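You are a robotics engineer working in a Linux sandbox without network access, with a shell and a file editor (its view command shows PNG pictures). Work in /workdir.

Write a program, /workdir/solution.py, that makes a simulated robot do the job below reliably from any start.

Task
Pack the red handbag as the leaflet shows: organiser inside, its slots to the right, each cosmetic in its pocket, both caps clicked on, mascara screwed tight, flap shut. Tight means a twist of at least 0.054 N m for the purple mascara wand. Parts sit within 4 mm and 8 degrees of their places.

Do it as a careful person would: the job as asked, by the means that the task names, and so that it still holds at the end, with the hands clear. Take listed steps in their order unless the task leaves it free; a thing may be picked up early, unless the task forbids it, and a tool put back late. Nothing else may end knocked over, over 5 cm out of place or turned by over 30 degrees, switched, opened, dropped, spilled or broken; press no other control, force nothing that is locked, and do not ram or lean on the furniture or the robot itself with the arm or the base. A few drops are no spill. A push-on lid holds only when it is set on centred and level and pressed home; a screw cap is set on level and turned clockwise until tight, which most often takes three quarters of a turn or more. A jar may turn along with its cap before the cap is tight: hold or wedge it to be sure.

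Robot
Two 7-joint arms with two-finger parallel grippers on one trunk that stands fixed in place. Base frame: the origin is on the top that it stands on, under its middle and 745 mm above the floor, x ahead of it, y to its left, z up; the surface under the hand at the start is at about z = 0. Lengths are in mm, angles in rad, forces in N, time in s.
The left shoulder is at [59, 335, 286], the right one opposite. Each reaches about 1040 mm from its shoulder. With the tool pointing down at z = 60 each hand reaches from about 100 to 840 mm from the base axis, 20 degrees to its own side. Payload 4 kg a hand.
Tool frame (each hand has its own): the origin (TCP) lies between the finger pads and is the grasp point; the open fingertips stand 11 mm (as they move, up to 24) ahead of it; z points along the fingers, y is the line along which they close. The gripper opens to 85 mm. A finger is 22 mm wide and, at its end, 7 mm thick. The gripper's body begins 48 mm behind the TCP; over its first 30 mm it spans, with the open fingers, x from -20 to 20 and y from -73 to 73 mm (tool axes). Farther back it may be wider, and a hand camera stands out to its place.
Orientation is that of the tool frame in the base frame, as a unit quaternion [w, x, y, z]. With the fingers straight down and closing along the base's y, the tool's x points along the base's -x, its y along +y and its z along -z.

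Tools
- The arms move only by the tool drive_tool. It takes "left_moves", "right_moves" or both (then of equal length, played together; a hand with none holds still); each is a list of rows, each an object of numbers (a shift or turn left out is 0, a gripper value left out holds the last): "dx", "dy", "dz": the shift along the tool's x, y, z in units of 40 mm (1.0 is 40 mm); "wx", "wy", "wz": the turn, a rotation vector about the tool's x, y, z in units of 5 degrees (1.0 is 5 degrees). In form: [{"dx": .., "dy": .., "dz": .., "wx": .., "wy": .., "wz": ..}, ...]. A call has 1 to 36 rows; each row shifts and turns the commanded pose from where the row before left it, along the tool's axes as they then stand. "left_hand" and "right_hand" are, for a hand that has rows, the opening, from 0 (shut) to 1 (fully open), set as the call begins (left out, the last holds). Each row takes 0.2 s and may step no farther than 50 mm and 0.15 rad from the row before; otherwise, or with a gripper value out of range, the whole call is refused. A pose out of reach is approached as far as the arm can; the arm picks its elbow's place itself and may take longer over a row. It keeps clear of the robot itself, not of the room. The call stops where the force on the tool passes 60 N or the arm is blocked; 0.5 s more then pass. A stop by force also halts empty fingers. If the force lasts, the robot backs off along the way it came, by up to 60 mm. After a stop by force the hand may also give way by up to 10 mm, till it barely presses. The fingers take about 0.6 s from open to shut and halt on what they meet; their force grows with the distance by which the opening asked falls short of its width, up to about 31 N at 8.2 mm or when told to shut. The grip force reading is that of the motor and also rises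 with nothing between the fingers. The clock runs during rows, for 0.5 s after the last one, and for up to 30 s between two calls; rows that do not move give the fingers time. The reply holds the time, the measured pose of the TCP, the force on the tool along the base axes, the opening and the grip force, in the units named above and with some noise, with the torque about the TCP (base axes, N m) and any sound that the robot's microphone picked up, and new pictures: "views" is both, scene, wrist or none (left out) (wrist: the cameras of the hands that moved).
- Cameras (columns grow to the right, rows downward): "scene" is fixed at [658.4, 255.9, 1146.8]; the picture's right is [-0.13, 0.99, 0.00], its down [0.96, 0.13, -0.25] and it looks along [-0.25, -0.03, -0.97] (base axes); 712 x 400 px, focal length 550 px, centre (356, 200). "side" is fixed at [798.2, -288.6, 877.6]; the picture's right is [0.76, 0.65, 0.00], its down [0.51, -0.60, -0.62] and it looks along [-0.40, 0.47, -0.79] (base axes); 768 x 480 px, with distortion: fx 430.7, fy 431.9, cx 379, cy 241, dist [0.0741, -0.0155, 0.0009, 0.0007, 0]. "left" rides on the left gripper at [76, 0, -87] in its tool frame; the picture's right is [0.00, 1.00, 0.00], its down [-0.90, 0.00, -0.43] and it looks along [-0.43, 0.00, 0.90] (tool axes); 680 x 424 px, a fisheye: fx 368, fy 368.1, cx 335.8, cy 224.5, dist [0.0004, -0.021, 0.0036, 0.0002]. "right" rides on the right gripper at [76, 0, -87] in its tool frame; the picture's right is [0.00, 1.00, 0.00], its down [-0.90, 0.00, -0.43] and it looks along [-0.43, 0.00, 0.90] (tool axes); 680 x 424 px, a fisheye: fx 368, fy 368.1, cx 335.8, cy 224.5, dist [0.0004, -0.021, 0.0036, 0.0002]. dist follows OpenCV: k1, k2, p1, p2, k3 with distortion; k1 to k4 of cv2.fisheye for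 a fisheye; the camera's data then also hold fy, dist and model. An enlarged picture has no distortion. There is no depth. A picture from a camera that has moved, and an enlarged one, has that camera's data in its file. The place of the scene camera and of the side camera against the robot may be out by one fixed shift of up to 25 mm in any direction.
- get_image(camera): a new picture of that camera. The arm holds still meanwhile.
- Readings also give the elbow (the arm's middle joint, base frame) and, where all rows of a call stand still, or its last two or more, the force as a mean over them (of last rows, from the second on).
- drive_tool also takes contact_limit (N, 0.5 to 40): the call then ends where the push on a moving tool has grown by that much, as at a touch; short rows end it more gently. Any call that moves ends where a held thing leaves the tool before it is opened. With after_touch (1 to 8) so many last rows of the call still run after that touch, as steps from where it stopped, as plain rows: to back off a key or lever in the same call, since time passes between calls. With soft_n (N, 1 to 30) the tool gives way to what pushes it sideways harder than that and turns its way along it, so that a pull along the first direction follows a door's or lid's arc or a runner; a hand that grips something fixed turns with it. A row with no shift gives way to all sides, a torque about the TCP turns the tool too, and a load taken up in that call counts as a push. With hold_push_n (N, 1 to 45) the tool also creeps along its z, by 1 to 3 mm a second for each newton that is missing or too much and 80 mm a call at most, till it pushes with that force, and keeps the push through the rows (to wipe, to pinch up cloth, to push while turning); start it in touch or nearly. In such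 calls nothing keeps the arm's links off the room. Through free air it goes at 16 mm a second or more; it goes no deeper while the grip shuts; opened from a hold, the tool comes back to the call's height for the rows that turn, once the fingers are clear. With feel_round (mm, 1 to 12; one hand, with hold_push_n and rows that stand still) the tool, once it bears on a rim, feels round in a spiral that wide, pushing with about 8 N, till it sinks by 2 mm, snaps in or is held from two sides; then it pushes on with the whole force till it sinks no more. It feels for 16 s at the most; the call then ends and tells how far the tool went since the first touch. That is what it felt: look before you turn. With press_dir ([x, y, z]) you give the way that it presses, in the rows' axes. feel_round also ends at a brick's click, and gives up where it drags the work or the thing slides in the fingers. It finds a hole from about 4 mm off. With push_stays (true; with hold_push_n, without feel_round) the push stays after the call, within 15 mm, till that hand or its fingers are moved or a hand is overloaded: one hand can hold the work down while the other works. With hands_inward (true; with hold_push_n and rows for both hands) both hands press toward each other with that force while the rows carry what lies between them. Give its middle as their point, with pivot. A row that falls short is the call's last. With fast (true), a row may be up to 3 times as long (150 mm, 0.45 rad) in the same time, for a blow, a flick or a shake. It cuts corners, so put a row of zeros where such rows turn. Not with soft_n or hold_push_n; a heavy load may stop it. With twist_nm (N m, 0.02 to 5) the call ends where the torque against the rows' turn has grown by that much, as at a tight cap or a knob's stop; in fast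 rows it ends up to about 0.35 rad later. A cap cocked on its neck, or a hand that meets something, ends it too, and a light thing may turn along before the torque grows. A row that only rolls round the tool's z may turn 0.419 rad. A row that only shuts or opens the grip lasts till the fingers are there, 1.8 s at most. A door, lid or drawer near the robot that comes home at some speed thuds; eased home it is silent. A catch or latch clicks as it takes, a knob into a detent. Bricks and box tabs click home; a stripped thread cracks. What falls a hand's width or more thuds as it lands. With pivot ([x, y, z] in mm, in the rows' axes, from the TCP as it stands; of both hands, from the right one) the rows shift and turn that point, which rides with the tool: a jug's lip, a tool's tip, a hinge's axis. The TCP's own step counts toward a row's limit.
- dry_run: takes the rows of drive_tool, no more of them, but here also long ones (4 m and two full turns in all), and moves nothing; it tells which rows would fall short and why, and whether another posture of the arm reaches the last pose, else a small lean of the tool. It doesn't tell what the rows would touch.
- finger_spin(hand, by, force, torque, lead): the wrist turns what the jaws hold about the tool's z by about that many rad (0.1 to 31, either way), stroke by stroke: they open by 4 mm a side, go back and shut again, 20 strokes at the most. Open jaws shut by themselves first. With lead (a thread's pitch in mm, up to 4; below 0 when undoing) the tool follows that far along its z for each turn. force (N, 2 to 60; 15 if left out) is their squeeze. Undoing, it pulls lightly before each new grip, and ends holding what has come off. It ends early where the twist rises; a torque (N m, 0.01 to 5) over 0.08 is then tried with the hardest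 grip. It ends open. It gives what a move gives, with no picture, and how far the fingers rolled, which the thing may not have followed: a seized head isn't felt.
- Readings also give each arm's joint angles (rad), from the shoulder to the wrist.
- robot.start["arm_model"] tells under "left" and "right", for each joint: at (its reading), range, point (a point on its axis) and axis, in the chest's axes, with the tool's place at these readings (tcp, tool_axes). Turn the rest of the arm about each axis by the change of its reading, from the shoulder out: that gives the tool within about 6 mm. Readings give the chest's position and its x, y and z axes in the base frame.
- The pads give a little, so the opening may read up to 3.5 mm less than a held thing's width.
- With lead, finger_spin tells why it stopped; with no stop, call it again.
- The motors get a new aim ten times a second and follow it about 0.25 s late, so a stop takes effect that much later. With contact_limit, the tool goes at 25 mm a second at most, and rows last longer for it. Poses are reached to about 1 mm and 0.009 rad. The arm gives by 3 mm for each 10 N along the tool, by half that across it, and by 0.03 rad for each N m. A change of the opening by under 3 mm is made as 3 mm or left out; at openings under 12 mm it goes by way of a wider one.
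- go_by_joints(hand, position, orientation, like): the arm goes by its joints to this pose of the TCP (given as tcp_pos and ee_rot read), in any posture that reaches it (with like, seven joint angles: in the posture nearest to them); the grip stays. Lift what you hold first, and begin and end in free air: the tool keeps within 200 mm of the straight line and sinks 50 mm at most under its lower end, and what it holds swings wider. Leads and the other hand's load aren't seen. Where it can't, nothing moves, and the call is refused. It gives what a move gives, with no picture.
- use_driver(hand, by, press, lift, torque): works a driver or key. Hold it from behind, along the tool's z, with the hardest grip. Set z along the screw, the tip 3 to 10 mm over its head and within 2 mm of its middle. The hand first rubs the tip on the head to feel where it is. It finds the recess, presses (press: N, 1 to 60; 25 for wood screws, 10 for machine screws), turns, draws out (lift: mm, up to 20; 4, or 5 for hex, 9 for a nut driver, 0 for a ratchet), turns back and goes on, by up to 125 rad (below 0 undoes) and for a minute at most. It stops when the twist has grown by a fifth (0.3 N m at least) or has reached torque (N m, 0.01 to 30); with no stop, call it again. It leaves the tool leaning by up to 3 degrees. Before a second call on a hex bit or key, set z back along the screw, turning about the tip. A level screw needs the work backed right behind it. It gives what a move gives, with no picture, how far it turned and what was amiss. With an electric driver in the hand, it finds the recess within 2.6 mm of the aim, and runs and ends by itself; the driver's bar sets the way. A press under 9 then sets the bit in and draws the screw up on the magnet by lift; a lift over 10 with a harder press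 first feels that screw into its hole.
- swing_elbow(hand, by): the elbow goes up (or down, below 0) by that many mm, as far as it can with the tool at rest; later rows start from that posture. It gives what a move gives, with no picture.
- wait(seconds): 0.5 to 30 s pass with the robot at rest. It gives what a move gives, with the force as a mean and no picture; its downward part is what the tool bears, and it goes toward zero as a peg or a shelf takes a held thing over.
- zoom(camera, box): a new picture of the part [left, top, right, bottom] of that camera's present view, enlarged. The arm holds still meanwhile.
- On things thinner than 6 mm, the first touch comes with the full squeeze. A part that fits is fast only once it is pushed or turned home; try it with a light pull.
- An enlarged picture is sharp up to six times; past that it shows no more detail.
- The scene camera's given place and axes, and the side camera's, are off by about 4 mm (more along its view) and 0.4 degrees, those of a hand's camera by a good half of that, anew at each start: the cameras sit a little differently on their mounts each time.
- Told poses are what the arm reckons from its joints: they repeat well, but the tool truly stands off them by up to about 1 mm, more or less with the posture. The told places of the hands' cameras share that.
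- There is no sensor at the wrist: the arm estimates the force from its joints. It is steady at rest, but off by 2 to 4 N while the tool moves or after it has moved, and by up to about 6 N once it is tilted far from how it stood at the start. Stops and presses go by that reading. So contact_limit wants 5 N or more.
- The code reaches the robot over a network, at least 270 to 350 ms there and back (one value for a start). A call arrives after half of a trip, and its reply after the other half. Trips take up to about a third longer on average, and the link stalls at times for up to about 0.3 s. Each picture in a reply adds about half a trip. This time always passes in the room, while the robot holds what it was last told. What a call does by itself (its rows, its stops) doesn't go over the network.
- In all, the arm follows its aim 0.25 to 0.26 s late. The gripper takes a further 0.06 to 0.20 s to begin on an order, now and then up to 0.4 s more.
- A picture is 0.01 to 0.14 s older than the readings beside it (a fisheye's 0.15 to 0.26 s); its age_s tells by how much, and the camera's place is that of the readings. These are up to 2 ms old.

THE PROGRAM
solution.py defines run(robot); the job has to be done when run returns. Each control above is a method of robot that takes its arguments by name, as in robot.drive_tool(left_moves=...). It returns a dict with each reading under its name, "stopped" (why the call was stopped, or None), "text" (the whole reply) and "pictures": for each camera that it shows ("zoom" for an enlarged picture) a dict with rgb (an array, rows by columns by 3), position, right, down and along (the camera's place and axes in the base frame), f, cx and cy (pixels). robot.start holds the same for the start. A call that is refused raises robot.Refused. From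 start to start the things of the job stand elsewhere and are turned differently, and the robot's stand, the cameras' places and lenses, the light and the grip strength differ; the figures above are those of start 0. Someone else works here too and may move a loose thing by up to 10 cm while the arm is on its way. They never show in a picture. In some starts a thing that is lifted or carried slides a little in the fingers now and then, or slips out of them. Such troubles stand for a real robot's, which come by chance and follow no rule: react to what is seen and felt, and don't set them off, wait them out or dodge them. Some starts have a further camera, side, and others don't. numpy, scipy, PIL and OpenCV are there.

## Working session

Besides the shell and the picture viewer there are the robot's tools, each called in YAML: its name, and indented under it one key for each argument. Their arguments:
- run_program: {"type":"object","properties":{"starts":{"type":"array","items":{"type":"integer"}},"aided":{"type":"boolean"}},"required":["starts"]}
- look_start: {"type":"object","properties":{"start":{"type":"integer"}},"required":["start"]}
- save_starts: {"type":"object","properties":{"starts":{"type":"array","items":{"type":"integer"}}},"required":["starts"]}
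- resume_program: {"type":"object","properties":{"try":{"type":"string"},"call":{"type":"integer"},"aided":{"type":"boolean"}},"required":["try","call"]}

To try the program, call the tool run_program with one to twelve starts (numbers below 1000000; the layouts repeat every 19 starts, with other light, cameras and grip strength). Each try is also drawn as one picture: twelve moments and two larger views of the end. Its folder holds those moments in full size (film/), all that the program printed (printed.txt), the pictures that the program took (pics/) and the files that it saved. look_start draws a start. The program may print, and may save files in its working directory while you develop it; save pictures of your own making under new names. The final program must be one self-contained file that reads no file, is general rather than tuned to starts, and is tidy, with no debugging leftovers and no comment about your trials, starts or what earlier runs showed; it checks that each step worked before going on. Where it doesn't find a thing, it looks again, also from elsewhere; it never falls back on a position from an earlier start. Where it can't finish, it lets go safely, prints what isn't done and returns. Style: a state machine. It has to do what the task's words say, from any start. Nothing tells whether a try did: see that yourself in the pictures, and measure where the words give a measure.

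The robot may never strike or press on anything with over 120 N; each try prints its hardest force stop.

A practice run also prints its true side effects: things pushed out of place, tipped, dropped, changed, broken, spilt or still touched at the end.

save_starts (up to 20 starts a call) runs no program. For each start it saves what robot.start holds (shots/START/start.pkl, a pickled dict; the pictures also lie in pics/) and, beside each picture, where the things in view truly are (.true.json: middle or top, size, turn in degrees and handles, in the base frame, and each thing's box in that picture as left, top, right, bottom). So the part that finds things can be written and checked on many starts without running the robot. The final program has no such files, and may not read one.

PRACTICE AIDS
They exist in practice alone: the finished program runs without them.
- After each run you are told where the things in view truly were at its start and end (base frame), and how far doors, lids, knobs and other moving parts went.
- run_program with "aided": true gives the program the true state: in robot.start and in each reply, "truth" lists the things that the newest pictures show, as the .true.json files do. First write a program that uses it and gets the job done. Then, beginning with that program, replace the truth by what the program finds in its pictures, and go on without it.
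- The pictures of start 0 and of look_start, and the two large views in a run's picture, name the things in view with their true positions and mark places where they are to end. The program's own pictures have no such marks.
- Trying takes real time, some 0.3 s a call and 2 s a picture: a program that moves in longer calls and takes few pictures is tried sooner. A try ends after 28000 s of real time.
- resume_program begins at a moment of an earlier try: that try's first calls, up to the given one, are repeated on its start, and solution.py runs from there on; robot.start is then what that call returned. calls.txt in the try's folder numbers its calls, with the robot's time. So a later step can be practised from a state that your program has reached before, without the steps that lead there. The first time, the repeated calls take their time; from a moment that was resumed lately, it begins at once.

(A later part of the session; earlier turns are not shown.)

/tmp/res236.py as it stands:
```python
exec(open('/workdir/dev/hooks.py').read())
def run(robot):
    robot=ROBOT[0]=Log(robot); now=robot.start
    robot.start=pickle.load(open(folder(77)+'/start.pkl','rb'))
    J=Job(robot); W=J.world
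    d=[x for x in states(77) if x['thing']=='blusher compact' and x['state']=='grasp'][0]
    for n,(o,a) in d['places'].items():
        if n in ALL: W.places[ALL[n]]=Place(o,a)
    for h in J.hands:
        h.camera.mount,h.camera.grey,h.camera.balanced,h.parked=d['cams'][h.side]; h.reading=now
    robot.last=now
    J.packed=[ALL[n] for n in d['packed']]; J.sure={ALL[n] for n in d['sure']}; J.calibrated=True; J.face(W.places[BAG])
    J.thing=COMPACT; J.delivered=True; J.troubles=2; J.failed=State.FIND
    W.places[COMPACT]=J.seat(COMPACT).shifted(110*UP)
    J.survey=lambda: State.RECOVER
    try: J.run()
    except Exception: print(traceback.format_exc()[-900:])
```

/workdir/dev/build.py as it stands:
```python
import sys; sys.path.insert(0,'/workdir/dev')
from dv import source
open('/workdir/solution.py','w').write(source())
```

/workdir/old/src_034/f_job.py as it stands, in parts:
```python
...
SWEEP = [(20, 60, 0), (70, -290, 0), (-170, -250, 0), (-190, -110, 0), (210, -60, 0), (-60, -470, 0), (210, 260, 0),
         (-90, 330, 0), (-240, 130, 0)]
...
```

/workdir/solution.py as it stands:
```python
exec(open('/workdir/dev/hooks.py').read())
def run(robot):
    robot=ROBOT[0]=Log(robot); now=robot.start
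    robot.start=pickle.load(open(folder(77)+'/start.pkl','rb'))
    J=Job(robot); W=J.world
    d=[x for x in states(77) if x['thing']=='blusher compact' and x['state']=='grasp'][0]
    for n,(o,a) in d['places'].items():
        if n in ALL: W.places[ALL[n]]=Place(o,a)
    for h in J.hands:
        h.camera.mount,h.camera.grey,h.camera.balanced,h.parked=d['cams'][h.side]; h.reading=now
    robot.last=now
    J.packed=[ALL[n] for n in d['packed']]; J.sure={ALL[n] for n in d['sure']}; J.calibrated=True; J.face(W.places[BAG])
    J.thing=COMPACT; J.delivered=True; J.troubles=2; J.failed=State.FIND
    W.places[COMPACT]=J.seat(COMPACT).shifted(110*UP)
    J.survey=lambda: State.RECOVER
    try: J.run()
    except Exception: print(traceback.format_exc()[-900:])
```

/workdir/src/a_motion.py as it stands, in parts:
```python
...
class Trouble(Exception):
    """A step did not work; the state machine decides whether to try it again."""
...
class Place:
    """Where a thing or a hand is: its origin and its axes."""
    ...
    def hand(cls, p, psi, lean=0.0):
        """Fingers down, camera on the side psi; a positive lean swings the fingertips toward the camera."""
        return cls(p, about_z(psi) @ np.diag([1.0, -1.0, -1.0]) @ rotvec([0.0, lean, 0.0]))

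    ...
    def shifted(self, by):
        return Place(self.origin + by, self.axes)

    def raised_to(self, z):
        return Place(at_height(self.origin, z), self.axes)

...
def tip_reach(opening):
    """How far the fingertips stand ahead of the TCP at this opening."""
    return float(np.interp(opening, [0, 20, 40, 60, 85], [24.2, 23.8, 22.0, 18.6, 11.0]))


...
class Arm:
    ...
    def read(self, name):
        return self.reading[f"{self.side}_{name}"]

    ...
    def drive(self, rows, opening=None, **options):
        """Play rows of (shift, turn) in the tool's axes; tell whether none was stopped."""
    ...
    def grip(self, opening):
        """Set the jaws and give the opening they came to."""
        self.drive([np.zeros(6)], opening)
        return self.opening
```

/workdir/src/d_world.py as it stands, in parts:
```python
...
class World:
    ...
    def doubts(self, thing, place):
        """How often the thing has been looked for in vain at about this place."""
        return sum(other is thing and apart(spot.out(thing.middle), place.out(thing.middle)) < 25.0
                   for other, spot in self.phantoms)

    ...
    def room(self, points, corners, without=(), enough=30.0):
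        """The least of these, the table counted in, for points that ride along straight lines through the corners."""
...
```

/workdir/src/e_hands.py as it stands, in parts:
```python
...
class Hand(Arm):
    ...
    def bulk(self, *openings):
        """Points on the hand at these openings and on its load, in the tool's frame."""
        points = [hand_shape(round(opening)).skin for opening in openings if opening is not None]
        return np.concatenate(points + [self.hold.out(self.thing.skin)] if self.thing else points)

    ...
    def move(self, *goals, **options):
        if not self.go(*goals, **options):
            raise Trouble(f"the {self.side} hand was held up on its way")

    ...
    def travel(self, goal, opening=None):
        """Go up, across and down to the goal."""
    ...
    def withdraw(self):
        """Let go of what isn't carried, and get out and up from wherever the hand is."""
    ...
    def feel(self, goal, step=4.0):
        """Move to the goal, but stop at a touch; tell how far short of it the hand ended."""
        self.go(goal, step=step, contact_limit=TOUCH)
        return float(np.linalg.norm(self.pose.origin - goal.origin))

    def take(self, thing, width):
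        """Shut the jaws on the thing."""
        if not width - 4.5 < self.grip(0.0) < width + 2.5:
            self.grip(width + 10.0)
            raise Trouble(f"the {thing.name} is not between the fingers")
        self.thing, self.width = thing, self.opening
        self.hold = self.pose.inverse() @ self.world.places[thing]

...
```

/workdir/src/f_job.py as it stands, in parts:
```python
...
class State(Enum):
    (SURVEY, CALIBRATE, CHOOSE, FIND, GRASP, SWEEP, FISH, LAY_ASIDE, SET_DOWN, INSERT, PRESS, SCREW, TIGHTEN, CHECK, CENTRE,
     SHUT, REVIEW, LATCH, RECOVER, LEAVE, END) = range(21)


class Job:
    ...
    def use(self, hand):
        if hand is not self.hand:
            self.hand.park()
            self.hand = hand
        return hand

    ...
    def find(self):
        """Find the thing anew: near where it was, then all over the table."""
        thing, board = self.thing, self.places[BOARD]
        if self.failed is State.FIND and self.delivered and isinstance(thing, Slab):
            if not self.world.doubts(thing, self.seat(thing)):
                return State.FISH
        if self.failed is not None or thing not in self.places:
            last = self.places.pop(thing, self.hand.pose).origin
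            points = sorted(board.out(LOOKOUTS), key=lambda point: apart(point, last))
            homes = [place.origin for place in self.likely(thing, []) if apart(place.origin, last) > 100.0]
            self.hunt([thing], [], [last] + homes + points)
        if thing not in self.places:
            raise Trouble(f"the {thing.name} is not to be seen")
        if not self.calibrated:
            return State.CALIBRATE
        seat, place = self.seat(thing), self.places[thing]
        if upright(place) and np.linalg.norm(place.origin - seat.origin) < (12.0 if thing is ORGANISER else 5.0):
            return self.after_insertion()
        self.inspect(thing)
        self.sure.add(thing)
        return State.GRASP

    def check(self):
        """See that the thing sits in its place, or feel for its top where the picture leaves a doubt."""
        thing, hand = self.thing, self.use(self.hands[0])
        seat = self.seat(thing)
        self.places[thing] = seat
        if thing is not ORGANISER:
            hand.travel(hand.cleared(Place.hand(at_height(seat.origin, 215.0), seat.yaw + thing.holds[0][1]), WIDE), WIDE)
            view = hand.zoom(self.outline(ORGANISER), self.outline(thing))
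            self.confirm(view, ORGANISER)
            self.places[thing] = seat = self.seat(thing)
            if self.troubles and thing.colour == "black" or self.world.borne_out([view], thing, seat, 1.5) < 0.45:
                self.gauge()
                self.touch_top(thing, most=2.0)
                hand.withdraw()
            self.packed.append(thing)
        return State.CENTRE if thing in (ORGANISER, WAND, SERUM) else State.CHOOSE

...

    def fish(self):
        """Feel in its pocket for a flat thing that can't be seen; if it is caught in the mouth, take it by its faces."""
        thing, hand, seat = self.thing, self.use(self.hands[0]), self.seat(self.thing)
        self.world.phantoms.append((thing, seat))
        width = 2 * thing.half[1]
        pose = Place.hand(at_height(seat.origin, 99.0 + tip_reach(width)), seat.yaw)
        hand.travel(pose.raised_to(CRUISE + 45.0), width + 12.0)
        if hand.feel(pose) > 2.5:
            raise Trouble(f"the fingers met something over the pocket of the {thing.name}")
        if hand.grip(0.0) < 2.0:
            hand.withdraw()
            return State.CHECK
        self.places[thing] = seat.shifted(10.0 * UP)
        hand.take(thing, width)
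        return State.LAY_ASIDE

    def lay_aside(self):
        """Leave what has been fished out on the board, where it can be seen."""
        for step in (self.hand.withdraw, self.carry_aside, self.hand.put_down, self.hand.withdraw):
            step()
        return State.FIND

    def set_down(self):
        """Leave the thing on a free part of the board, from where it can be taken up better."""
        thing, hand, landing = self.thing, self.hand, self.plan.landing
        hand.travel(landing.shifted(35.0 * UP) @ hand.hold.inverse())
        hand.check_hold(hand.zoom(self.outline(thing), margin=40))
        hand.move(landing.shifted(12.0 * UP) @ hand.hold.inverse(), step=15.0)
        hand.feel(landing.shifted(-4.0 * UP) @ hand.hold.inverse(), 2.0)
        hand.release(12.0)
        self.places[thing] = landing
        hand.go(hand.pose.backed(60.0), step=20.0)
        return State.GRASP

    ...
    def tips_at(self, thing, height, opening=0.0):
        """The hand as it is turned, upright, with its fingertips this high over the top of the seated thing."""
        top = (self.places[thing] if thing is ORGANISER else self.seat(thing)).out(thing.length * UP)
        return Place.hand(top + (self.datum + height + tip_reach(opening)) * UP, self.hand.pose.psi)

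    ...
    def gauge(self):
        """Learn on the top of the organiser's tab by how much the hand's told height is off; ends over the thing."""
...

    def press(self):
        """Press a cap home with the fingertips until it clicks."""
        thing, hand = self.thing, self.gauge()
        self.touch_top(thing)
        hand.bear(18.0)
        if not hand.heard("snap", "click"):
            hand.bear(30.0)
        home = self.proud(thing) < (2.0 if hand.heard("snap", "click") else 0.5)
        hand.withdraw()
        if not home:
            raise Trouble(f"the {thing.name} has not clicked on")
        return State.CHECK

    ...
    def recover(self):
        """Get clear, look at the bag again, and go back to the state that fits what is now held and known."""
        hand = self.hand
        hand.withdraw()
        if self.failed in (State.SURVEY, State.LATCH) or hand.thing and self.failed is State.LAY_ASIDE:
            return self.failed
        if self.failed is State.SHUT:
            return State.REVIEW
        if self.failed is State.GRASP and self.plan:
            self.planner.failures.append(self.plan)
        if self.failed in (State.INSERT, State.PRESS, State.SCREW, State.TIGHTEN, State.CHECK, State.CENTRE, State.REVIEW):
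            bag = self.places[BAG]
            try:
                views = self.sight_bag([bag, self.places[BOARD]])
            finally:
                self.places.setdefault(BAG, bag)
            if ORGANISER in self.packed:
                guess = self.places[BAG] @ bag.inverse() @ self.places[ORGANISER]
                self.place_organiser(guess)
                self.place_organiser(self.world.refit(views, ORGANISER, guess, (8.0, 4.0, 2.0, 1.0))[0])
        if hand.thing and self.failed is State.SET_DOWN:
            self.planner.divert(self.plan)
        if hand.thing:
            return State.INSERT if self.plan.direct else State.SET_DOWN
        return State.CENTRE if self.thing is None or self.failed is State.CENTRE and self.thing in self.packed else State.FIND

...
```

```bash
cd /workdir; python3 - <<'E'
p='src/f_job.py'; s=open(p).read()
old=s[s.index("        width = 2 * thing.half[1]\n"):s.index("            raise Trouble(f\"the fingers met something over the pocket")]
new='''        width = 2 * thing.half[1]
        poses = [seat @ Place.hand([0.0, -aside, thing.length + 8.0 + tip_reach(width)], 0.0) for aside in np.arange(0, 5, 0.5)]
        pose = max(poses, key=lambda pose: min(hand.room(hand.bulk(width + 5.0), pose), 0.3))
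        hand.travel(pose.raised_to(CRUISE + 45.0), width + 5.0)
        if not hand.go(pose, step=4.0, contact_limit=2 * TOUCH) and hand.off(pose) > 6.0:
'''
s=s.replace(old,new)
open(p,'w').write(s)
E
cp /tmp/res236.py solution.py
```

```text
(no output)
```

resume_program:
  try: "076_start236"
  call: 270

```text
start 236: the program ran to its end; ended at 648 s after 33 calls; force stops 0; side effects: none; picture: runs/079_start236/film.png
truly, at the start (base frame, mm): red handbag middle [343.0, 310.0, 80.0], turned 86.0 degrees; beige organiser middle [221.0, 59.0, 72.0], turned 86.0 degrees; gold lipstick middle [336.0, -21.0, 46.0], turned 86.0 degrees; purple mascara middle [340.0, 49.0, 41.0], turned 86.0 degrees; teal perfume spray middle [345.0, 119.0, 50.0], turned 86.0 degrees; orange serum bottle middle [417.0, 505.0, 69.0], turned 86.0 degrees; pink highlighter carton middle [308.0, 533.0, 46.0], turned 86.0 degrees; black blusher compact middle [314.0, 612.0, 40.0], turned 86.0 degrees; gold lipstick cap middle [415.0, -26.0, 31.0], turned 86.0 degrees; purple mascara wand middle [420.0, 44.0, 70.0], turned 86.0 degrees; teal perfume cap middle [425.0, 114.0, 35.0], turned 86.0 degrees; steel wand stand middle [420.0, 44.0, 49.0], turned 86.0 degrees; red handbag flap middle [233.0, 317.0, 163.0], turned to 172.0 degrees (shut 0.0, open 172.0); white work board middle [333.0, 310.0, 11.0], turned 86.0 degrees
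truly, at the end (base frame, mm): red handbag middle [344.0, 310.0, 80.0], turned 86.0 degrees; beige organiser middle [345.0, 311.0, 78.0], turned 86.0 degrees; purple mascara middle [341.0, 247.0, 66.0], turned 129.0 degrees; teal perfume spray middle [343.0, 279.0, 75.0], turned 86.0 degrees; orange serum bottle middle [417.0, 505.0, 69.0], turned 86.0 degrees; pink highlighter carton middle [308.0, 533.0, 46.0], turned 86.0 degrees; black blusher compact middle [357.0, 411.0, 82.0], turned 86.0 degrees; gold lipstick cap middle [338.0, 215.0, 90.0], turned 101.0 degrees; purple mascara wand middle [341.0, 247.0, 91.0], turned 132.0 degrees; teal perfume cap middle [343.0, 279.0, 109.0], turned 87.0 degrees; red handbag flap middle [234.0, 317.0, 163.0], turned to 172.0 degrees (shut 0.0, open 172.0); handbag leaflet middle [-21.0, 662.0, 133.0], turned 91.0 degrees
truly, parts that move: red handbag flap turns from 0 (shut) to 172 (open) degrees: 172 at the start, 172 to 172 on the way, 172 at the end
fish: the fingers met something over the pocket of the blusher compact
find: the blusher compact is not where it seemed to be
find: the blusher compact is not where it seemed to be
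grasp: no hand can get at the blusher compact
sweep: the blusher compact can't be pushed into the open
grasp: no hand can get at the blusher compact
Not done: blusher compact, highlighter carton, serum, flap.
```

```bash
cd /workdir; python3 dev/build.py; head -75 runs/079_start236/log.txt | cut -c1-170
```

```text
== RECOVER blusher compact call 0 t 558.0
== FIND blusher compact call 0 t 558.0
== FISH blusher compact call 0 t 558.0
 #1 drive l 13 {'left_hand': 0.2} [350.6, 409.5, 279.2] F [-0.1, -2.1, -1.0] op 16.8 E [74, 322, 707]   t 561.8
 #2 drive l 3  [351.3, 408.9, 194.6] F [0.2, -1.9, 0.6] op 16.8 E [103, 403, 698]   t 563.4
 #3 drive l 18 {'contact_limit': 12.0} [351.4, 409.3, 155.0] F [0.5, -1.3, 3.2] op 16.8 E [130, 438, 687] stopped in row 13 (left hand): the force on the tool changed by 
!! TROUBLE the fingers met something over the pocket of the blusher compact
== RECOVER blusher compact call 3 t 566.8
 #4 drive l 5  [351.4, 409.0, 194.5] F [0.1, -1.7, -0.6] op 16.8 E [102, 410, 697]   t 568.7
== FIND blusher compact call 4 t 568.7
 #5 drive l 7 {'left_hand': 1.0} [307.5, 425.7, 335.1] F [0.5, -1.7, -0.9] op 84.8 E [71, 182, 680]   t 571.5
 #6 shot 0 left 
    search blusher compact -> blusher compact [306.7 507.6  52. ] -8.5 0.55  (1.5s)
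 #7 drive l 6 {'left_hand': 1.0} [268.7, 607.1, 333.7] F [1.2, -2.5, -0.2] op 84.8 E [85, 303, 705]   t 575.7
 #8 shot 1 left 
    search blusher compact -> blusher compact [314.2 613.2  41.6] -4.1 0.63  (1.3s)
 #9 drive l 9 {'left_hand': 1.0} [175.4, 723.1, 180.4] F [0.8, -3.3, 0.6] op 84.8 E [-30, 492, 664]   t 581.2
 #10 drive l 2  [175.9, 722.7, 167.4] F [0.5, -2.2, 0.7] op 84.8 E [-33, 501, 659]   t 582.5
 #11 shot 2 left 
 #12 drive l 2  [175.4, 723.1, 180.8] F [-0.2, -1.8, -1.2] op 84.8 E [-29, 491, 665]   t 584.5
 #13 drive l 11 {'left_hand': 1.0} [364.8, 528.8, 191.9] F [0.1, -0.7, -2.0] op 84.8 E [132, 429, 689]   t 587.8
 #14 shot 3 left 
    search blusher compact -> blusher compact [321.1 605.7  41.5] -0.6 0.31  (1.2s)
!! TROUBLE the blusher compact is not where it seemed to be
== RECOVER blusher compact call 14 t 587.8
== FIND blusher compact call 14 t 587.8
 #15 drive l 5 {'left_hand': 1.0} [322.1, 547.3, 334.8] F [0.2, -1.0, -1.4] op 84.8 E [77, 323, 707]   t 592.2
 #16 shot 4 left 
    search blusher compact -> blusher compact [310.  516.2  52. ] 172.4 0.67  (2.0s)
 #17 drive l 9 {'left_hand': 1.0} [195.5, 652.0, 179.7] F [0.6, -1.0, 0.2] op 84.8 E [-10, 473, 676]   t 597.8
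 #18 shot 5 left 
 #19 drive l 11 {'left_hand': 1.0} [349.0, 432.1, 203.9] F [-0.5, -0.3, -0.6] op 84.8 E [104, 375, 702]   t 601.7
 #20 shot 6 left 
    search blusher compact -> blusher compact [311.5 516.6  52. ] 172.9 0.33  (2.1s)
!! TROUBLE the blusher compact is not where it seemed to be
== RECOVER blusher compact call 20 t 601.7
== FIND blusher compact call 20 t 601.7
 #21 drive l 6 {'left_hand': 1.0} [314.5, 463.2, 334.2] F [0.2, -1.0, -0.7] op 84.8 E [78, 264, 701]   t 607.3
 #22 shot 7 left 
    search blusher compact -> blusher compact [306.8 508.3  52. ] 163.6 0.31  (2.1s)
 #23 drive l 5 {'left_hand': 1.0} [271.1, 629.0, 333.0] F [0.5, -1.4, -1.0] op 84.8 E [65, 381, 704]   t 612.1
 #24 shot 8 left 
    search blusher compact -> blusher compact [288.9 387.   44. ] LY 53 0.56  (2.3s)
    search blusher compact -> None 0.00  (0.0s)
== GRASP blusher compact call 24 t 612.1
    plan none (0.1s)
!! TROUBLE no hand can get at the blusher compact
== RECOVER blusher compact call 24 t 612.1
== FIND blusher compact call 24 t 612.1
 #25 drive l 7 {'left_hand': 1.0} [252.7, 404.8, 334.6] F [-0.3, -0.1, -1.6] op 84.8 E [86, 208, 688]   t 618.2
 #26 shot 9 left 
    search blusher compact -> blusher compact [335.3 276.   93. ] 71.3 0.16  (1.6s)
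 #27 drive l 7 {'left_hand': 1.0} [278.7, 643.4, 334.5] F [0.8, -1.3, -1.5] op 84.8 E [65, 430, 695]   t 622.8
 #28 shot 10 left 
    search blusher compact -> blusher compact [293.1 393.9  44. ] LY 52 0.62  (2.1s)
    search blusher compact -> None 0.00  (0.0s)
== GRASP blusher compact call 28 t 622.8
    plan none (0.1s)
== SWEEP blusher compact call 28 t 622.8
!! TROUBLE the blusher compact can't be pushed into the open
== RECOVER blusher compact call 28 t 622.8
== FIND blusher compact call 28 t 622.8
 #29 drive l 7 {'left_hand': 1.0} [270.4, 415.2, 333.3] F [0.5, 0.3, -1.6] op 84.8 E [80, 256, 700]   t 637.0
 #30 shot 11 left 
    search blusher compact -> blusher compact [304.7 507.9  52. ] 17.2 0.22  (1.3s)
 #31 drive l 7 {'left_hand': 1.0} [290.4, 653.3, 333.7] F [0.9, -1.9, -0.9] op 84.8 E [67, 474, 681]   t 641.4
 #32 shot 12 left 
    search blusher compact -> blusher compact [292. 392.  44.] LY 53 0.65  (0.9s)
    search blusher compact -> None 0.00  (0.0s)
== GRASP blusher compact call 32 t 641.4
    plan none (0.1s)
!! TROUBLE no hand can get at the blusher compact
== LEAVE blusher compact call 32 t 641.4
 #33 drive l 17  [284.5, 600.0, 400.6] F [1.0, -0.8, -1.9] op 84.8 E [80, 359, 705]   t 648.1
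```

```bash
cd /workdir; python3 - <<'E'
p='src/f_job.py'; s=open(p).read()
old=s[s.index("    def fish(self):"):s.index("    def lay_aside(self):")]
new='''    def fish(self):
        """Feel for the compact where it mirrors the bag, in the mouth of its pocket, and take it out by its faces.

        The outer finger only just fits between it and the bag's wall, so it goes over to the wall below the rim.
        """
        hand, seat, width = self.use(self.hands[0]), self.seat(COMPACT), 2 * COMPACT.half[1]
        self.world.phantoms.append((COMPACT, seat))
        inward, outward, pose = (self.places[BAG] @ Place.hand([0.0, POCKETS[COMPACT] - aside, z + tip_reach(width)], 0.0)
                                 for aside, z in ((8.0, RIM - 12.0), (2.0, RIM - 12.0), (2.0, 103.0)))
        hand.travel(inward.raised_to(CRUISE + 45.0), width + 6.0)
        if hand.feel(inward) > 2.5:
            raise Trouble(f"the fingers met something over the pocket of the {COMPACT.name}")
        hand.go(outward, pose, step=3.0, contact_limit=2 * TOUCH)
        if hand.grip(0.0) < 2.0:
            hand.withdraw()
            return State.CHECK
        self.places[COMPACT] = seat.shifted(10.0 * UP)
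        hand.take(COMPACT, width)
        return State.LAY_ASIDE

'''
s=s.replace(old,new)
s=s.replace('''        if self.failed is State.FIND and self.delivered and isinstance(thing, Slab):
            if not self.world.doubts(thing, self.seat(thing)):
                return State.FISH
''','''        if thing is COMPACT and self.delivered and self.failed is State.FIND and not self.world.doubts(thing, self.seat(thing)):
            return State.FISH
''')
s=s.replace('if self.troubles and thing.colour == "black" or','if thing is COMPACT and self.troubles or')
open(p,'w').write(s)
E
sed -i 's/    W.places\[COMPACT\]=J.seat(COMPACT).shifted(110\*UP)/    W.places.pop(COMPACT); W.places[BAG]=W.places[BAG].shifted([.7,0,0]); J.place_organiser(W.places[ORGANISER].shifted([1.3,.7,0]))/' /tmp/res236.py; cp /tmp/res236.py solution.py
```

```text
(no output)
```

resume_program:
  try: "076_start236"
  call: 270

```text
start 236: the program ran to its end; ended at 836 s after 84 calls; force stops 0; side effects: none; picture: runs/080_start236/film.png
truly, at the start (base frame, mm): red handbag middle [343.0, 310.0, 80.0], turned 86.0 degrees; beige organiser middle [221.0, 59.0, 72.0], turned 86.0 degrees; gold lipstick middle [336.0, -21.0, 46.0], turned 86.0 degrees; purple mascara middle [340.0, 49.0, 41.0], turned 86.0 degrees; teal perfume spray middle [345.0, 119.0, 50.0], turned 86.0 degrees; orange serum bottle middle [417.0, 505.0, 69.0], turned 86.0 degrees; pink highlighter carton middle [308.0, 533.0, 46.0], turned 86.0 degrees; black blusher compact middle [314.0, 612.0, 40.0], turned 86.0 degrees; gold lipstick cap middle [415.0, -26.0, 31.0], turned 86.0 degrees; purple mascara wand middle [420.0, 44.0, 70.0], turned 86.0 degrees; teal perfume cap middle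 [425.0, 114.0, 35.0], turned 86.0 degrees; steel wand stand middle [420.0, 44.0, 49.0], turned 86.0 degrees; red handbag flap middle [233.0, 317.0, 163.0], turned to 172.0 degrees (shut 0.0, open 172.0); white work board middle [333.0, 310.0, 11.0], turned 86.0 degrees
truly, at the end (base frame, mm): red handbag middle [344.0, 310.0, 80.0], turned 86.0 degrees; beige organiser middle [343.0, 311.0, 78.0], turned 87.0 degrees; purple mascara middle [341.0, 248.0, 66.0], turned 130.0 degrees; teal perfume spray middle [342.0, 280.0, 75.0], turned 87.0 degrees; orange serum bottle middle [417.0, 505.0, 69.0], turned 86.0 degrees; pink highlighter carton middle [308.0, 533.0, 46.0], turned 86.0 degrees; black blusher compact middle [353.0, 412.0, 77.0], turned 87.0 degrees; gold lipstick cap middle [338.0, 216.0, 90.0], turned 102.0 degrees; purple mascara wand middle [341.0, 248.0, 91.0], turned 133.0 degrees; teal perfume cap middle [342.0, 280.0, 109.0], turned 88.0 degrees; red handbag flap middle [234.0, 318.0, 163.0], turned to 172.0 degrees (shut 0.0, open 172.0); handbag leaflet middle [-21.0, 662.0, 133.0], turned 91.0 degrees
truly, parts that move: red handbag flap turns from 0 (shut) to 172 (open) degrees: 172 at the start, 172 to 172 on the way, 172 at the end
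check: the top of the blusher compact is not felt where it should be
find: the blusher compact is not where it seemed to be
find: the blusher compact is not where it seemed to be
grasp: no hand can get at the blusher compact
sweep: the blusher compact can't be pushed into the open
find: the blusher compact is not to be seen
Not done: blusher compact, highlighter carton, serum, flap.
```

```bash
cd /workdir; python3 dev/build.py; head -22 runs/080_start236/log.txt | cut -c1-190;  tail -n +23 runs/080_start236/log.txt | grep -v "^ #" | cut -c1-150 | head -40
```

```text
== RECOVER blusher compact call 0 t 558.0
== FIND blusher compact call 0 t 558.0
== FISH blusher compact call 0 t 558.0
 #1 drive l 13 {'left_hand': 0.21} [350.1, 403.7, 194.7] F [-0.1, -1.6, -0.8] op 18.0 E [107, 373, 702]   t 561.6
 #2 drive l 13 {'contact_limit': 6.0} [351.7, 401.8, 149.1] F [0.9, -0.6, 0.3] op 18.0 E [141, 406, 692]   t 565.1
 #3 drive l 13 {'contact_limit': 12.0} [351.4, 407.5, 139.1] F [-0.1, -3.8, 2.1] op 17.2 E [148, 415, 689] stopped in row 10 (left hand): the force on the tool changed by as much as was aske
 #4 drive l 1 {'left_hand': 0.0} [351.5, 409.4, 139.1] F [0.7, -0.6, -0.2] op 0.0 E [148, 416, 689]   t 569.5
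 #5 drive l 5  [350.7, 408.7, 178.8] F [0.3, -0.5, -1.1] op 0.0 E [118, 392, 698]   t 571.4
== CHECK blusher compact call 5 t 571.4
 #6 drive l 2  [351.7, 408.8, 189.2] F [-0.1, -0.7, -0.8] op 0.0 E [112, 385, 700]   t 572.8
 #7 drive l 13 {'left_hand': 1.0} [351.8, 412.0, 215.1] F [1.1, -0.8, -0.3] op 84.8 E [91, 397, 700]   t 576.3
 #8 shot 0 left 
    refit organiser [343.1 312.   78. ] -2.9 share 0.67 moved [-2.1  0.8  0. ]  ov000 (0.1s)
    borne_out organiser 0.74 (0.0s)
 #9 drive l 5  [342.6, 312.2, 205.8] F [0.4, 0.2, -1.7] op 84.8 E [97, 369, 703]   t 579.1
 #10 drive l 2  [343.9, 311.9, 175.6] F [0.1, 0.5, 1.5] op 84.8 E [129, 402, 695]   t 580.4
 #11 drive l 1 {'left_hand': 0.0} [343.5, 312.1, 175.4] F [0.0, 0.5, 1.3] op 0.0 E [128, 401, 695]   t 582.2
 #12 drive l 2  [343.1, 311.2, 161.1] F [0.8, -0.9, 0.2] op 0.0 E [143, 411, 691]   t 583.5
 #13 drive l 10 {'contact_limit': 6.0} [344.0, 311.7, 151.7] F [0.2, -0.3, 1.4] op 0.0 E [150, 412, 689] stopped in row 8 (left hand): the force on the tool changed by as much as was asked; 
    NEAR organiser 7
 #14 drive l 8  [347.8, 413.4, 174.4] F [0.4, -2.8, -1.3] op 0.0 E [112, 438, 690]   t 588.5
    NEAR flap 10
!! TROUBLE the top of the blusher compact is not felt where it should be
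== RECOVER blusher compact call 16 t 591.9
    search handbag -> handbag [294.7 314.4 120.6] -3.9 0.98  (0.5s)
    refit organiser [344.1 311.4  78. ] -2.9 share 0.80 moved [ 1.1 -1.6  0. ]  ov001 (0.0s)
== FIND blusher compact call 21 t 600.8
    search blusher compact -> blusher compact [308.  509.9  52. ] -15.4 0.60  (1.4s)
    ELBOW sim [ 71. 472. 682.] [ 1.52 -0.34  3.26  2.09 -0.67  1.02  2.35] real [0.991, -0.384, 2.567, 2.11, -0.442, 0.871, 2.086]
    search blusher compact -> blusher compact [322.9 617.4  40. ] -6.7 0.54  (1.9s)
!! TROUBLE the blusher compact is not where it seemed to be
== RECOVER blusher compact call 27 t 613.9
== FIND blusher compact call 27 t 613.9
    search blusher compact -> blusher compact [316.1 614.2  40. ] -4.4 0.39  (2.1s)
    search blusher compact -> blusher compact [313.5 612.3  40. ] -4.1 0.61  (2.1s)
    search blusher compact -> blusher compact [318.5 604.2  39.2] -0.5 0.29  (0.9s)
!! TROUBLE the blusher compact is not where it seemed to be
== RECOVER blusher compact call 37 t 637.1
== FIND blusher compact call 37 t 637.1
    search blusher compact -> blusher compact [340.7 385.1  93. ] 109.2 0.33  (2.0s)
    search blusher compact -> blusher compact [317.5 610.2  40.9] -3.2 0.34  (2.1s)
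    search blusher compact -> blusher compact [317.7 605.2  40.4] -4.0 0.28  (3.7s)
    search blusher compact -> blusher compact [364.4 259.2  93. ] 84.7 0.25  (2.4s)
    search blusher compact -> blusher compact [318.2 607.9  40.7] -3.1 0.11  (2.2s)
    search blusher compact -> blusher compact [286.5 385.3  44. ] LY 53 0.69  (2.2s)
    search blusher compact -> None 0.00  (0.0s)
== GRASP blusher compact call 49 t 673.1
    plan none (0.1s)
!! TROUBLE no hand can get at the blusher compact
== RECOVER blusher compact call 49 t 673.1
== FIND blusher compact call 49 t 673.1
    search blusher compact -> blusher compact [305.4 509.3  52. ] 15.4 0.27  (1.3s)
    search blusher compact -> blusher compact [291.8 392.8  44. ] LY 52 0.62  (1.1s)
    search blusher compact -> None 0.00  (0.0s)
== GRASP blusher compact call 53 t 685.4
    plan none (0.1s)
== SWEEP blusher compact call 53 t 685.4
!! TROUBLE the blusher compact can't be pushed into the open
== RECOVER blusher compact call 53 t 685.4
== FIND blusher compact call 53 t 685.4
    search blusher compact -> blusher compact [300.7 504.   52. ] 134.3 0.14  (1.4s)
    search blusher compact -> blusher compact [313.3 612.1  40. ] -4.4 0.34  (0.9s)
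```

```bash
cd /workdir; python3 - <<'E'
p='src/f_job.py'; s=open(p).read()
old=s[s.index("    def fish(self):"):s.index("    def set_down(self):")]
s=s.replace(old,'')
new='''    def rock(self):
        """Feel for the compact in its pocket, where it mirrors the bag; if it is caught askew, stroke it until it drops in."""
        self.world.phantoms.append((COMPACT, self.seat(COMPACT)))
        hand = self.gauge()
        for side in (1.0, -1.0) * 3:
            aside = 16.0 * side * self.places[ORGANISER].axes[:, 0]
            hand.move(self.tips_at(COMPACT, 36.0).shifted(aside), step=20.0)
            hand.feel(self.tips_at(COMPACT, 4.0).shifted(aside), 3.0)
            if not hand.reading["stopped"]:
                hand.withdraw()
                return State.CHECK
            hand.drive([np.r_[-0.1 * aside @ hand.pose.axes, 0, 0, 0]] * 16, hold_push_n=5.0)
            hand.withdraw()
        raise Trouble(f"the {COMPACT.name} stays caught in the mouth of its pocket")

'''
s=s.replace("    def press(self):",new+"    def press(self):")
s=s.replace("State.FISH","State.ROCK")
s=s.replace('''    (SURVEY, CALIBRATE, CHOOSE, FIND, GRASP, SWEEP, FISH, LAY_ASIDE, SET_DOWN, INSERT, PRESS, SCREW, TIGHTEN, CHECK, CENTRE,
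     SHUT, REVIEW, LATCH, RECOVER, LEAVE, END) = range(21)''','''    (SURVEY, CALIBRATE, CHOOSE, FIND, GRASP, SWEEP, SET_DOWN, INSERT, ROCK, PRESS, SCREW, TIGHTEN, CHECK, CENTRE, SHUT,
     REVIEW, LATCH, RECOVER, LEAVE, END) = range(20)''')
s=s.replace(" or hand.thing and self.failed is State.LAY_ASIDE","")
open(p,'w').write(s)
E
sed -i 's/^    J.survey=lambda: State.RECOVER/    J.survey=lambda: State.ROCK; J.recover=J.choose=lambda: State.END/' /tmp/res236.py; cp /tmp/res236.py solution.py
```

```text
(no output)
```

resume_program:
  try: "076_start236"
  call: 270

```text
start 236: the program ran to its end; ended at 604 s after 24 calls; force stops 0; side effects: bag blusher is still touched; picture: runs/081_start236/film.png
truly, at the start (base frame, mm): red handbag middle [343.0, 310.0, 80.0], turned 86.0 degrees; beige organiser middle [221.0, 59.0, 72.0], turned 86.0 degrees; gold lipstick middle [336.0, -21.0, 46.0], turned 86.0 degrees; purple mascara middle [340.0, 49.0, 41.0], turned 86.0 degrees; teal perfume spray middle [345.0, 119.0, 50.0], turned 86.0 degrees; orange serum bottle middle [417.0, 505.0, 69.0], turned 86.0 degrees; pink highlighter carton middle [308.0, 533.0, 46.0], turned 86.0 degrees; black blusher compact middle [314.0, 612.0, 40.0], turned 86.0 degrees; gold lipstick cap middle [415.0, -26.0, 31.0], turned 86.0 degrees; purple mascara wand middle [420.0, 44.0, 70.0], turned 86.0 degrees; teal perfume cap middle [425.0, 114.0, 35.0], turned 86.0 degrees; steel wand stand middle [420.0, 44.0, 49.0], turned 86.0 degrees; red handbag flap middle [233.0, 317.0, 163.0], turned to 172.0 degrees (shut 0.0, open 172.0); white work board middle [333.0, 310.0, 11.0], turned 86.0 degrees
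truly, at the end (base frame, mm): red handbag middle [343.0, 310.0, 79.0], turned 86.0 degrees; beige organiser middle [340.0, 312.0, 78.0], turned 88.0 degrees; purple mascara middle [339.0, 248.0, 66.0], turned 131.0 degrees; teal perfume spray middle [339.0, 280.0, 75.0], turned 88.0 degrees; orange serum bottle middle [417.0, 505.0, 68.0], turned 86.0 degrees; pink highlighter carton middle [308.0, 533.0, 46.0], turned 86.0 degrees; black blusher compact middle [347.0, 413.0, 76.0], turned 88.0 degrees; gold lipstick cap middle [337.0, 216.0, 90.0], turned 103.0 degrees; purple mascara wand middle [339.0, 248.0, 90.0], turned 134.0 degrees; teal perfume cap middle [340.0, 280.0, 109.0], turned 89.0 degrees; red handbag flap middle [233.0, 317.0, 163.0], turned to 172.0 degrees (shut 0.0, open 172.0); white work board middle [333.0, 310.0, 11.0], turned 86.0 degrees; steel wand stand middle [420.0, 44.0, 49.0], turned 86.0 degrees; handbag leaflet middle [-21.0, 662.0, 133.0], turned 91.0 degrees
truly, parts that move: red handbag flap turns from 0 (shut) to 172 (open) degrees: 172 at the start, 172 to 172 on the way, 172 at the end
check: the left hand was held up on its way
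Not done: blusher compact, highlighter carton, serum, flap.
```

```bash
cd /workdir; python3 dev/build.py; cut -c1-150 runs/081_start236/log.txt | head -60
```

```text
== ROCK blusher compact call 0 t 558.0
 #1 drive l 5  [344.3, 311.2, 189.1] F [0.2, -0.3, 0.2] op 0.0 E [113, 370, 702]   t 560.0
 #2 drive l 2  [346.0, 311.6, 174.9] F [0.0, -0.9, 1.2] op 0.0 E [127, 382, 698]   t 561.3
 #3 drive l 1 {'left_hand': 0.0} [345.9, 311.5, 174.9] F [-0.1, -0.8, 1.2] op 0.0 E [127, 382, 698]   t 562.3
 #4 drive l 2  [344.9, 311.1, 161.3] F [0.5, -1.0, 0.3] op 0.0 E [138, 390, 695]   t 563.6
 #5 drive l 10 {'contact_limit': 6.0} [345.7, 311.4, 151.8] F [0.4, -0.9, 1.5] op 0.0 E [148, 396, 692] stopped in row 7 (left hand): the force on the
    NEAR organiser 7
 #6 drive l 8  [351.9, 412.2, 174.7] F [-0.2, -3.6, -0.1] op 0.0 E [118, 419, 693]   t 568.5
 #7 drive l 3  [368.7, 410.4, 154.6] F [0.4, -1.0, 0.2] op 0.0 E [146, 443, 682]   t 570.1
 #8 drive l 12 {'contact_limit': 6.0} [369.0, 410.9, 131.4] F [-0.1, -2.1, -1.0] op 0.0 E [163, 455, 675] stopped in row 10 (left hand): the force on 
 #9 drive l 16 {'hold_push_n': 5.0} [347.3, 411.7, 141.8] F [6.8, -1.5, 11.0] op 0.0 E [135, 442, 685]   t 577.2
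 #10 drive l 3  [344.2, 412.3, 143.5] F [2.6, -2.2, 4.0] op 0.0 E [132, 441, 686]   t 578.7
 #11 drive l 5  [342.6, 411.6, 181.9] F [1.3, -0.5, -0.5] op 0.0 E [103, 409, 697]   t 580.6
 #12 drive l 3  [336.5, 413.4, 155.2] F [0.8, -0.4, -0.6] op 0.0 E [120, 432, 690]   t 582.1
 #13 drive l 12 {'contact_limit': 6.0} [336.6, 413.6, 123.5] F [0.3, -0.5, -0.1] op 0.0 E [144, 455, 679]   t 585.4
    NEAR flap 3
 #14 drive l 5  [336.7, 413.1, 173.7] F [0.2, -0.5, -2.3] op 0.0 E [104, 416, 696]   t 587.3
== CHECK blusher compact call 14 t 587.3
 #15 drive l 2  [336.4, 413.2, 189.8] F [0.5, -1.7, -1.1] op 0.0 E [94, 397, 700]   t 588.6
 #16 drive l 2 {'left_hand': 1.0} [351.8, 412.1, 214.8] F [-1.2, -1.1, -1.6] op 84.8 E [92, 392, 701]   t 590.0
 #17 shot 0 left 
    refit organiser [346.2 311.8  78. ] -3.6 share 0.25 moved [1.  0.6 0. ]  ov000 (0.1s)
    borne_out organiser 0.72 (0.0s)
 #18 drive l 5  [346.1, 311.4, 205.9] F [0.5, 0.3, -0.4] op 84.8 E [101, 371, 703]   t 592.6
 #19 drive l 2  [346.4, 312.0, 174.7] F [0.8, -0.2, 0.0] op 84.8 E [131, 401, 695]   t 593.9
 #20 drive l 1 {'left_hand': 0.0} [346.4, 312.1, 174.7] F [0.8, -0.2, 0.0] op 0.0 E [130, 401, 695]   t 595.8
 #21 drive l 2  [346.1, 311.8, 161.0] F [0.0, -1.1, 0.9] op 0.0 E [143, 405, 692]   t 597.1
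 #22 drive l 10 {'contact_limit': 6.0} [346.6, 312.5, 151.7] F [-0.1, -1.2, 1.6] op 0.0 E [154, 410, 688] stopped in row 7 (left hand): the force on t
    NEAR organiser 7
 #23 drive l 8  [352.5, 412.2, 175.0] F [-0.4, -3.2, -0.7] op 0.0 E [115, 437, 689]   t 602.1
 #24 drive l 5  [358.3, 412.9, 134.0] F [4.2, -1.3, 17.5] op 0.0 E [148, 461, 676]   t 604.0
!! TROUBLE the left hand was held up on its way
```

```bash
cd /workdir && cp old/sol_076.py solution.py && rm -rf src && cp -r old/src_076 src && cmp solution.py old/sol_076.py && echo same && wc solution.py && ls && ls old | tail -20
```

```text
same
  2111  12897 112638 solution.py
__pycache__
dev
my
old
pics
runs
shots
show_truth.py
solution.py
src
start0
exp1.py
sol_035.py
sol_047.py
sol_057.py
sol_062.py
sol_066.py
sol_069.py
sol_070.py
sol_075.py
sol_076.py
src1
src_034
src_062
src_066
src_068
src_069
src_075
src_076
```

```bash
cd /workdir && grep -n -i -E "open\(|imwrite|imread|pickle|truth|debug|start [0-9]|trial|earlier run|\.save|json|os\.|TODO|XXX" solution.py; python -m pyflakes solution.py 2>&1 | head; sed -n 1,140p solution.py
```

```text
473:            trial = values[count:] if mount_spread is not None else None
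475:            return np.concatenate([((view.project(groups[id(view)][number][0][keep], trial) - pixels) * normals).sum(1)
1022:        patch, trials = Patch(self, view, thing, point, thing.radius + 30.0), []
1024:        def trial(axes, p, height):
1031:            found = sorted((trial(axes, point, height) for axes in turns), key=lambda t: -t[0])
1032:            trials += [entry for entry in found[:2 if isinstance(thing, Slab) else 3] if entry[0] > 0.25]
1033:        for best in trials:
1036:                turned = [trial(about_z(a) @ place.axes, place.out(thing.middle), height) for a in (-angle, angle)]
python3.13: No module named pyflakes
"""Packs the handbag as its leaflet shows. Lengths are in mm, angles in rad, forces in N."""
from contextlib import suppress
from enum import Enum
from functools import cached_property, lru_cache
from itertools import product

import cv2
import numpy as np
from scipy.optimize import least_squares
from scipy.spatial.transform import Rotation

UP = np.array([0.0, 0.0, 1.0])
QUARTER = np.pi / 2


class Trouble(Exception):
    """A step did not work; the state machine decides whether to try it again."""


class Refusal(Trouble):
    """The robot refused a call, so nothing has moved."""


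# ---------------------------------------------------------------- geometry

def rotvec(v):
    return cv2.Rodrigues(np.asarray(v, float))[0]


def unrot(matrix):
    return Rotation.from_matrix(matrix).as_rotvec()


def about_z(angle):
    c, s = np.cos(angle), np.sin(angle)
    return np.array([[c, -s, 0.0], [s, c, 0.0], [0.0, 0.0, 1.0]])


def wrap(angle):
    return (angle + np.pi) % (2 * np.pi) - np.pi


def unit(v):
    v = np.asarray(v, float)
    return v / (np.linalg.norm(v, axis=-1, keepdims=True) + 1e-12)


def at_height(p, z):
    return np.array([p[0], p[1], z], float)


def heading(angle):
    return np.array([np.cos(angle), np.sin(angle), 0.0])


def bearing(v):
    return float(np.arctan2(v[1], v[0]))


def apart(p, q):
    return float(np.hypot(p[0] - q[0], p[1] - q[1]))


class Place:
    """Where a thing or a hand is: its origin and its axes."""

    def __init__(self, origin, axes=np.eye(3)):
        self.origin, self.axes = np.array(origin, float), np.array(axes, float)

    @classmethod
    def level(cls, p, yaw):
        return cls(p, about_z(yaw))

    @classmethod
    def hand(cls, p, psi, lean=0.0):
        """Fingers down, camera on the side psi; a positive lean swings the fingertips toward the camera."""
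        return cls(p, about_z(psi) @ np.diag([1.0, -1.0, -1.0]) @ rotvec([0.0, lean, 0.0]))

    @property
    def yaw(self):
        return bearing(self.axes[:, 0])

    @property
    def psi(self):
        return bearing([-self.axes[1, 1], self.axes[0, 1]])

    @property
    def axis(self):
        return self.axes[:, 2]

    def out(self, q):
        return np.asarray(q, float) @ self.axes.T + self.origin

    def within(self, p):
        return (np.asarray(p, float) - self.origin) @ self.axes

    def shifted(self, by):
        return Place(self.origin + by, self.axes)

    def raised_to(self, z):
        return Place(at_height(self.origin, z), self.axes)

    def backed(self, by):
        return Place(self.origin - by * self.axis, self.axes)

    def nudged(self, change):
        """Shifted, and turned about its origin, by amounts along its own axes."""
        return Place(self.out(change[:3]), self.axes @ rotvec(change[3:]))

    def __matmul__(self, inner):
        return Place(self.out(inner.origin), self.axes @ inner.axes)

    def inverse(self):
        return Place(self.within(np.zeros(3)), self.axes.T)


def between(corners, step=45.0):
    """Poses, a row apart, along the straight lines from the first of the corners through the others."""
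    poses = []
    for start, goal in zip(corners, corners[1:]):
        way = start.inverse() @ goal
        turn = unrot(way.axes)
        count = int(np.ceil(max(np.linalg.norm(way.origin) / step, np.linalg.norm(turn) / min(0.145, 0.012 * step + 0.02), 1)))
        poses += [start.nudged(np.r_[way.origin, turn] * (k + 1) / count) for k in range(count)]
    return poses


def tip_reach(opening):
    """How far the fingertips stand ahead of the TCP at this opening."""
    return float(np.interp(opening, [0, 20, 40, 60, 85], [24.2, 23.8, 22.0, 18.6, 11.0]))


# ---------------------------------------------------------------- arms

# The room behind the robot is not seen. So far behind its shoulder a joint may rest, may pass, and may ever come.
LEEWAY, LEEWAY_PASSING, LEEWAY_UTMOST = 110.0, 140.0, 170.0
# How the mast in the robot's middle leans back, and how far the arm has to stay from it.
MAST_LEAN, MAST_BERTH = 0.1, 95.0
```

```bash
cd /workdir && ls /tmp/ends/ | head -30; sed -n 1,80p /tmp/ends/chk.py; ls runs | tail -30
```

```text
057.txt
062.txt
069.txt
075.txt
chk.py
import sys,numpy as np
Y=[0,-96,-64,-31,33,69,101,-96,-64,-31]; Z=[78,71,66,75,82,71,65,90.3,91,108.3]
for l in open(sys.argv[1]):
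    p=[list(map(float,x.split())) for x in l.split('|')]; s,bx,by,b=p[0]
    def off(x,y,a,first): 
        u=np.array([np.cos(np.radians(a)),np.sin(np.radians(a))])
        return [np.linalg.norm([*(np.array(q[:2])-[x,y]-yy*u),q[2]-z]) for q,yy,z in zip(p[1:],Y,Z)][first:]
    ob=off(bx,by,b,0); oo=off(*p[1][:2],p[1][3],1)
    print(int(s),'organiser in bag %.1f mm, parts vs organiser max %.1f, vs bag max %.1f, turn max %.0f'%(ob[0],max(oo),max(ob),max(abs((q[3]-b+90)%180-90) for q in p[1:] if len(q)>3)))
074_start216
075_start224
075_start225
075_start226
075_start227
075_start228
075_start229
075_start230
075_start231
075_start232
075_start233
075_start234
075_start235
076_start236
076_start237
076_start238
076_start239
076_start240
076_start241
076_start242
076_start243
076_start244
076_start245
076_start246
076_start253
077_start236
078_start236
079_start236
080_start236
081_start236
```

```bash
cd /workdir && ls -la runs/076_start238 | head -30; cat runs/076_start238/printed.txt | tail -30; head -3 /tmp/ends/075.txt
```

```text
total 1520
drwxr-xr-x   4 agent agent    4096 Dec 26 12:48 .
drwxr-xr-x 310 agent agent   12288 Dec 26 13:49 ..
-rw-r--r--   1 agent agent    8739 Jan  1  1970 calls.txt
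drwxr-xr-x   2 agent agent    4096 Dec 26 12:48 film
-rw-r--r--   1 agent agent 1400445 Jan  1  1970 film.png
drwxr-xr-x   2 agent agent    4096 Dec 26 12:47 pics
-rw-r--r--   1 agent agent      32 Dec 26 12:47 printed.txt
-rw-r--r--   1 agent agent  112638 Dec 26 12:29 solution.py
The handbag is packed and shut.
225 355 291 89 | 355 292 78 89 | 353 196 71 | 355 228 66 | 355 261 75 | 356 325 82 | 358 361 71 89 | 357 393 65 89 | 353 196 90 | 355 228 91 | 355 261 108
226 349 287 89 | 350 287 78 89 | 348 191 71 | 349 223 66 | 350 256 75 | 351 320 82 | 352 355 71 90 | 352 387 65 88 | 348 191 90 | 349 223 91 | 350 256 108
227 361 290 90 | 361 290 78 90 | 361 194 71 | 361 227 66 | 361 259 75 | 361 323 82 | 362 359 71 90 | 361 391 65 90 | 361 194 90 | 361 227 91 | 361 259 108
```

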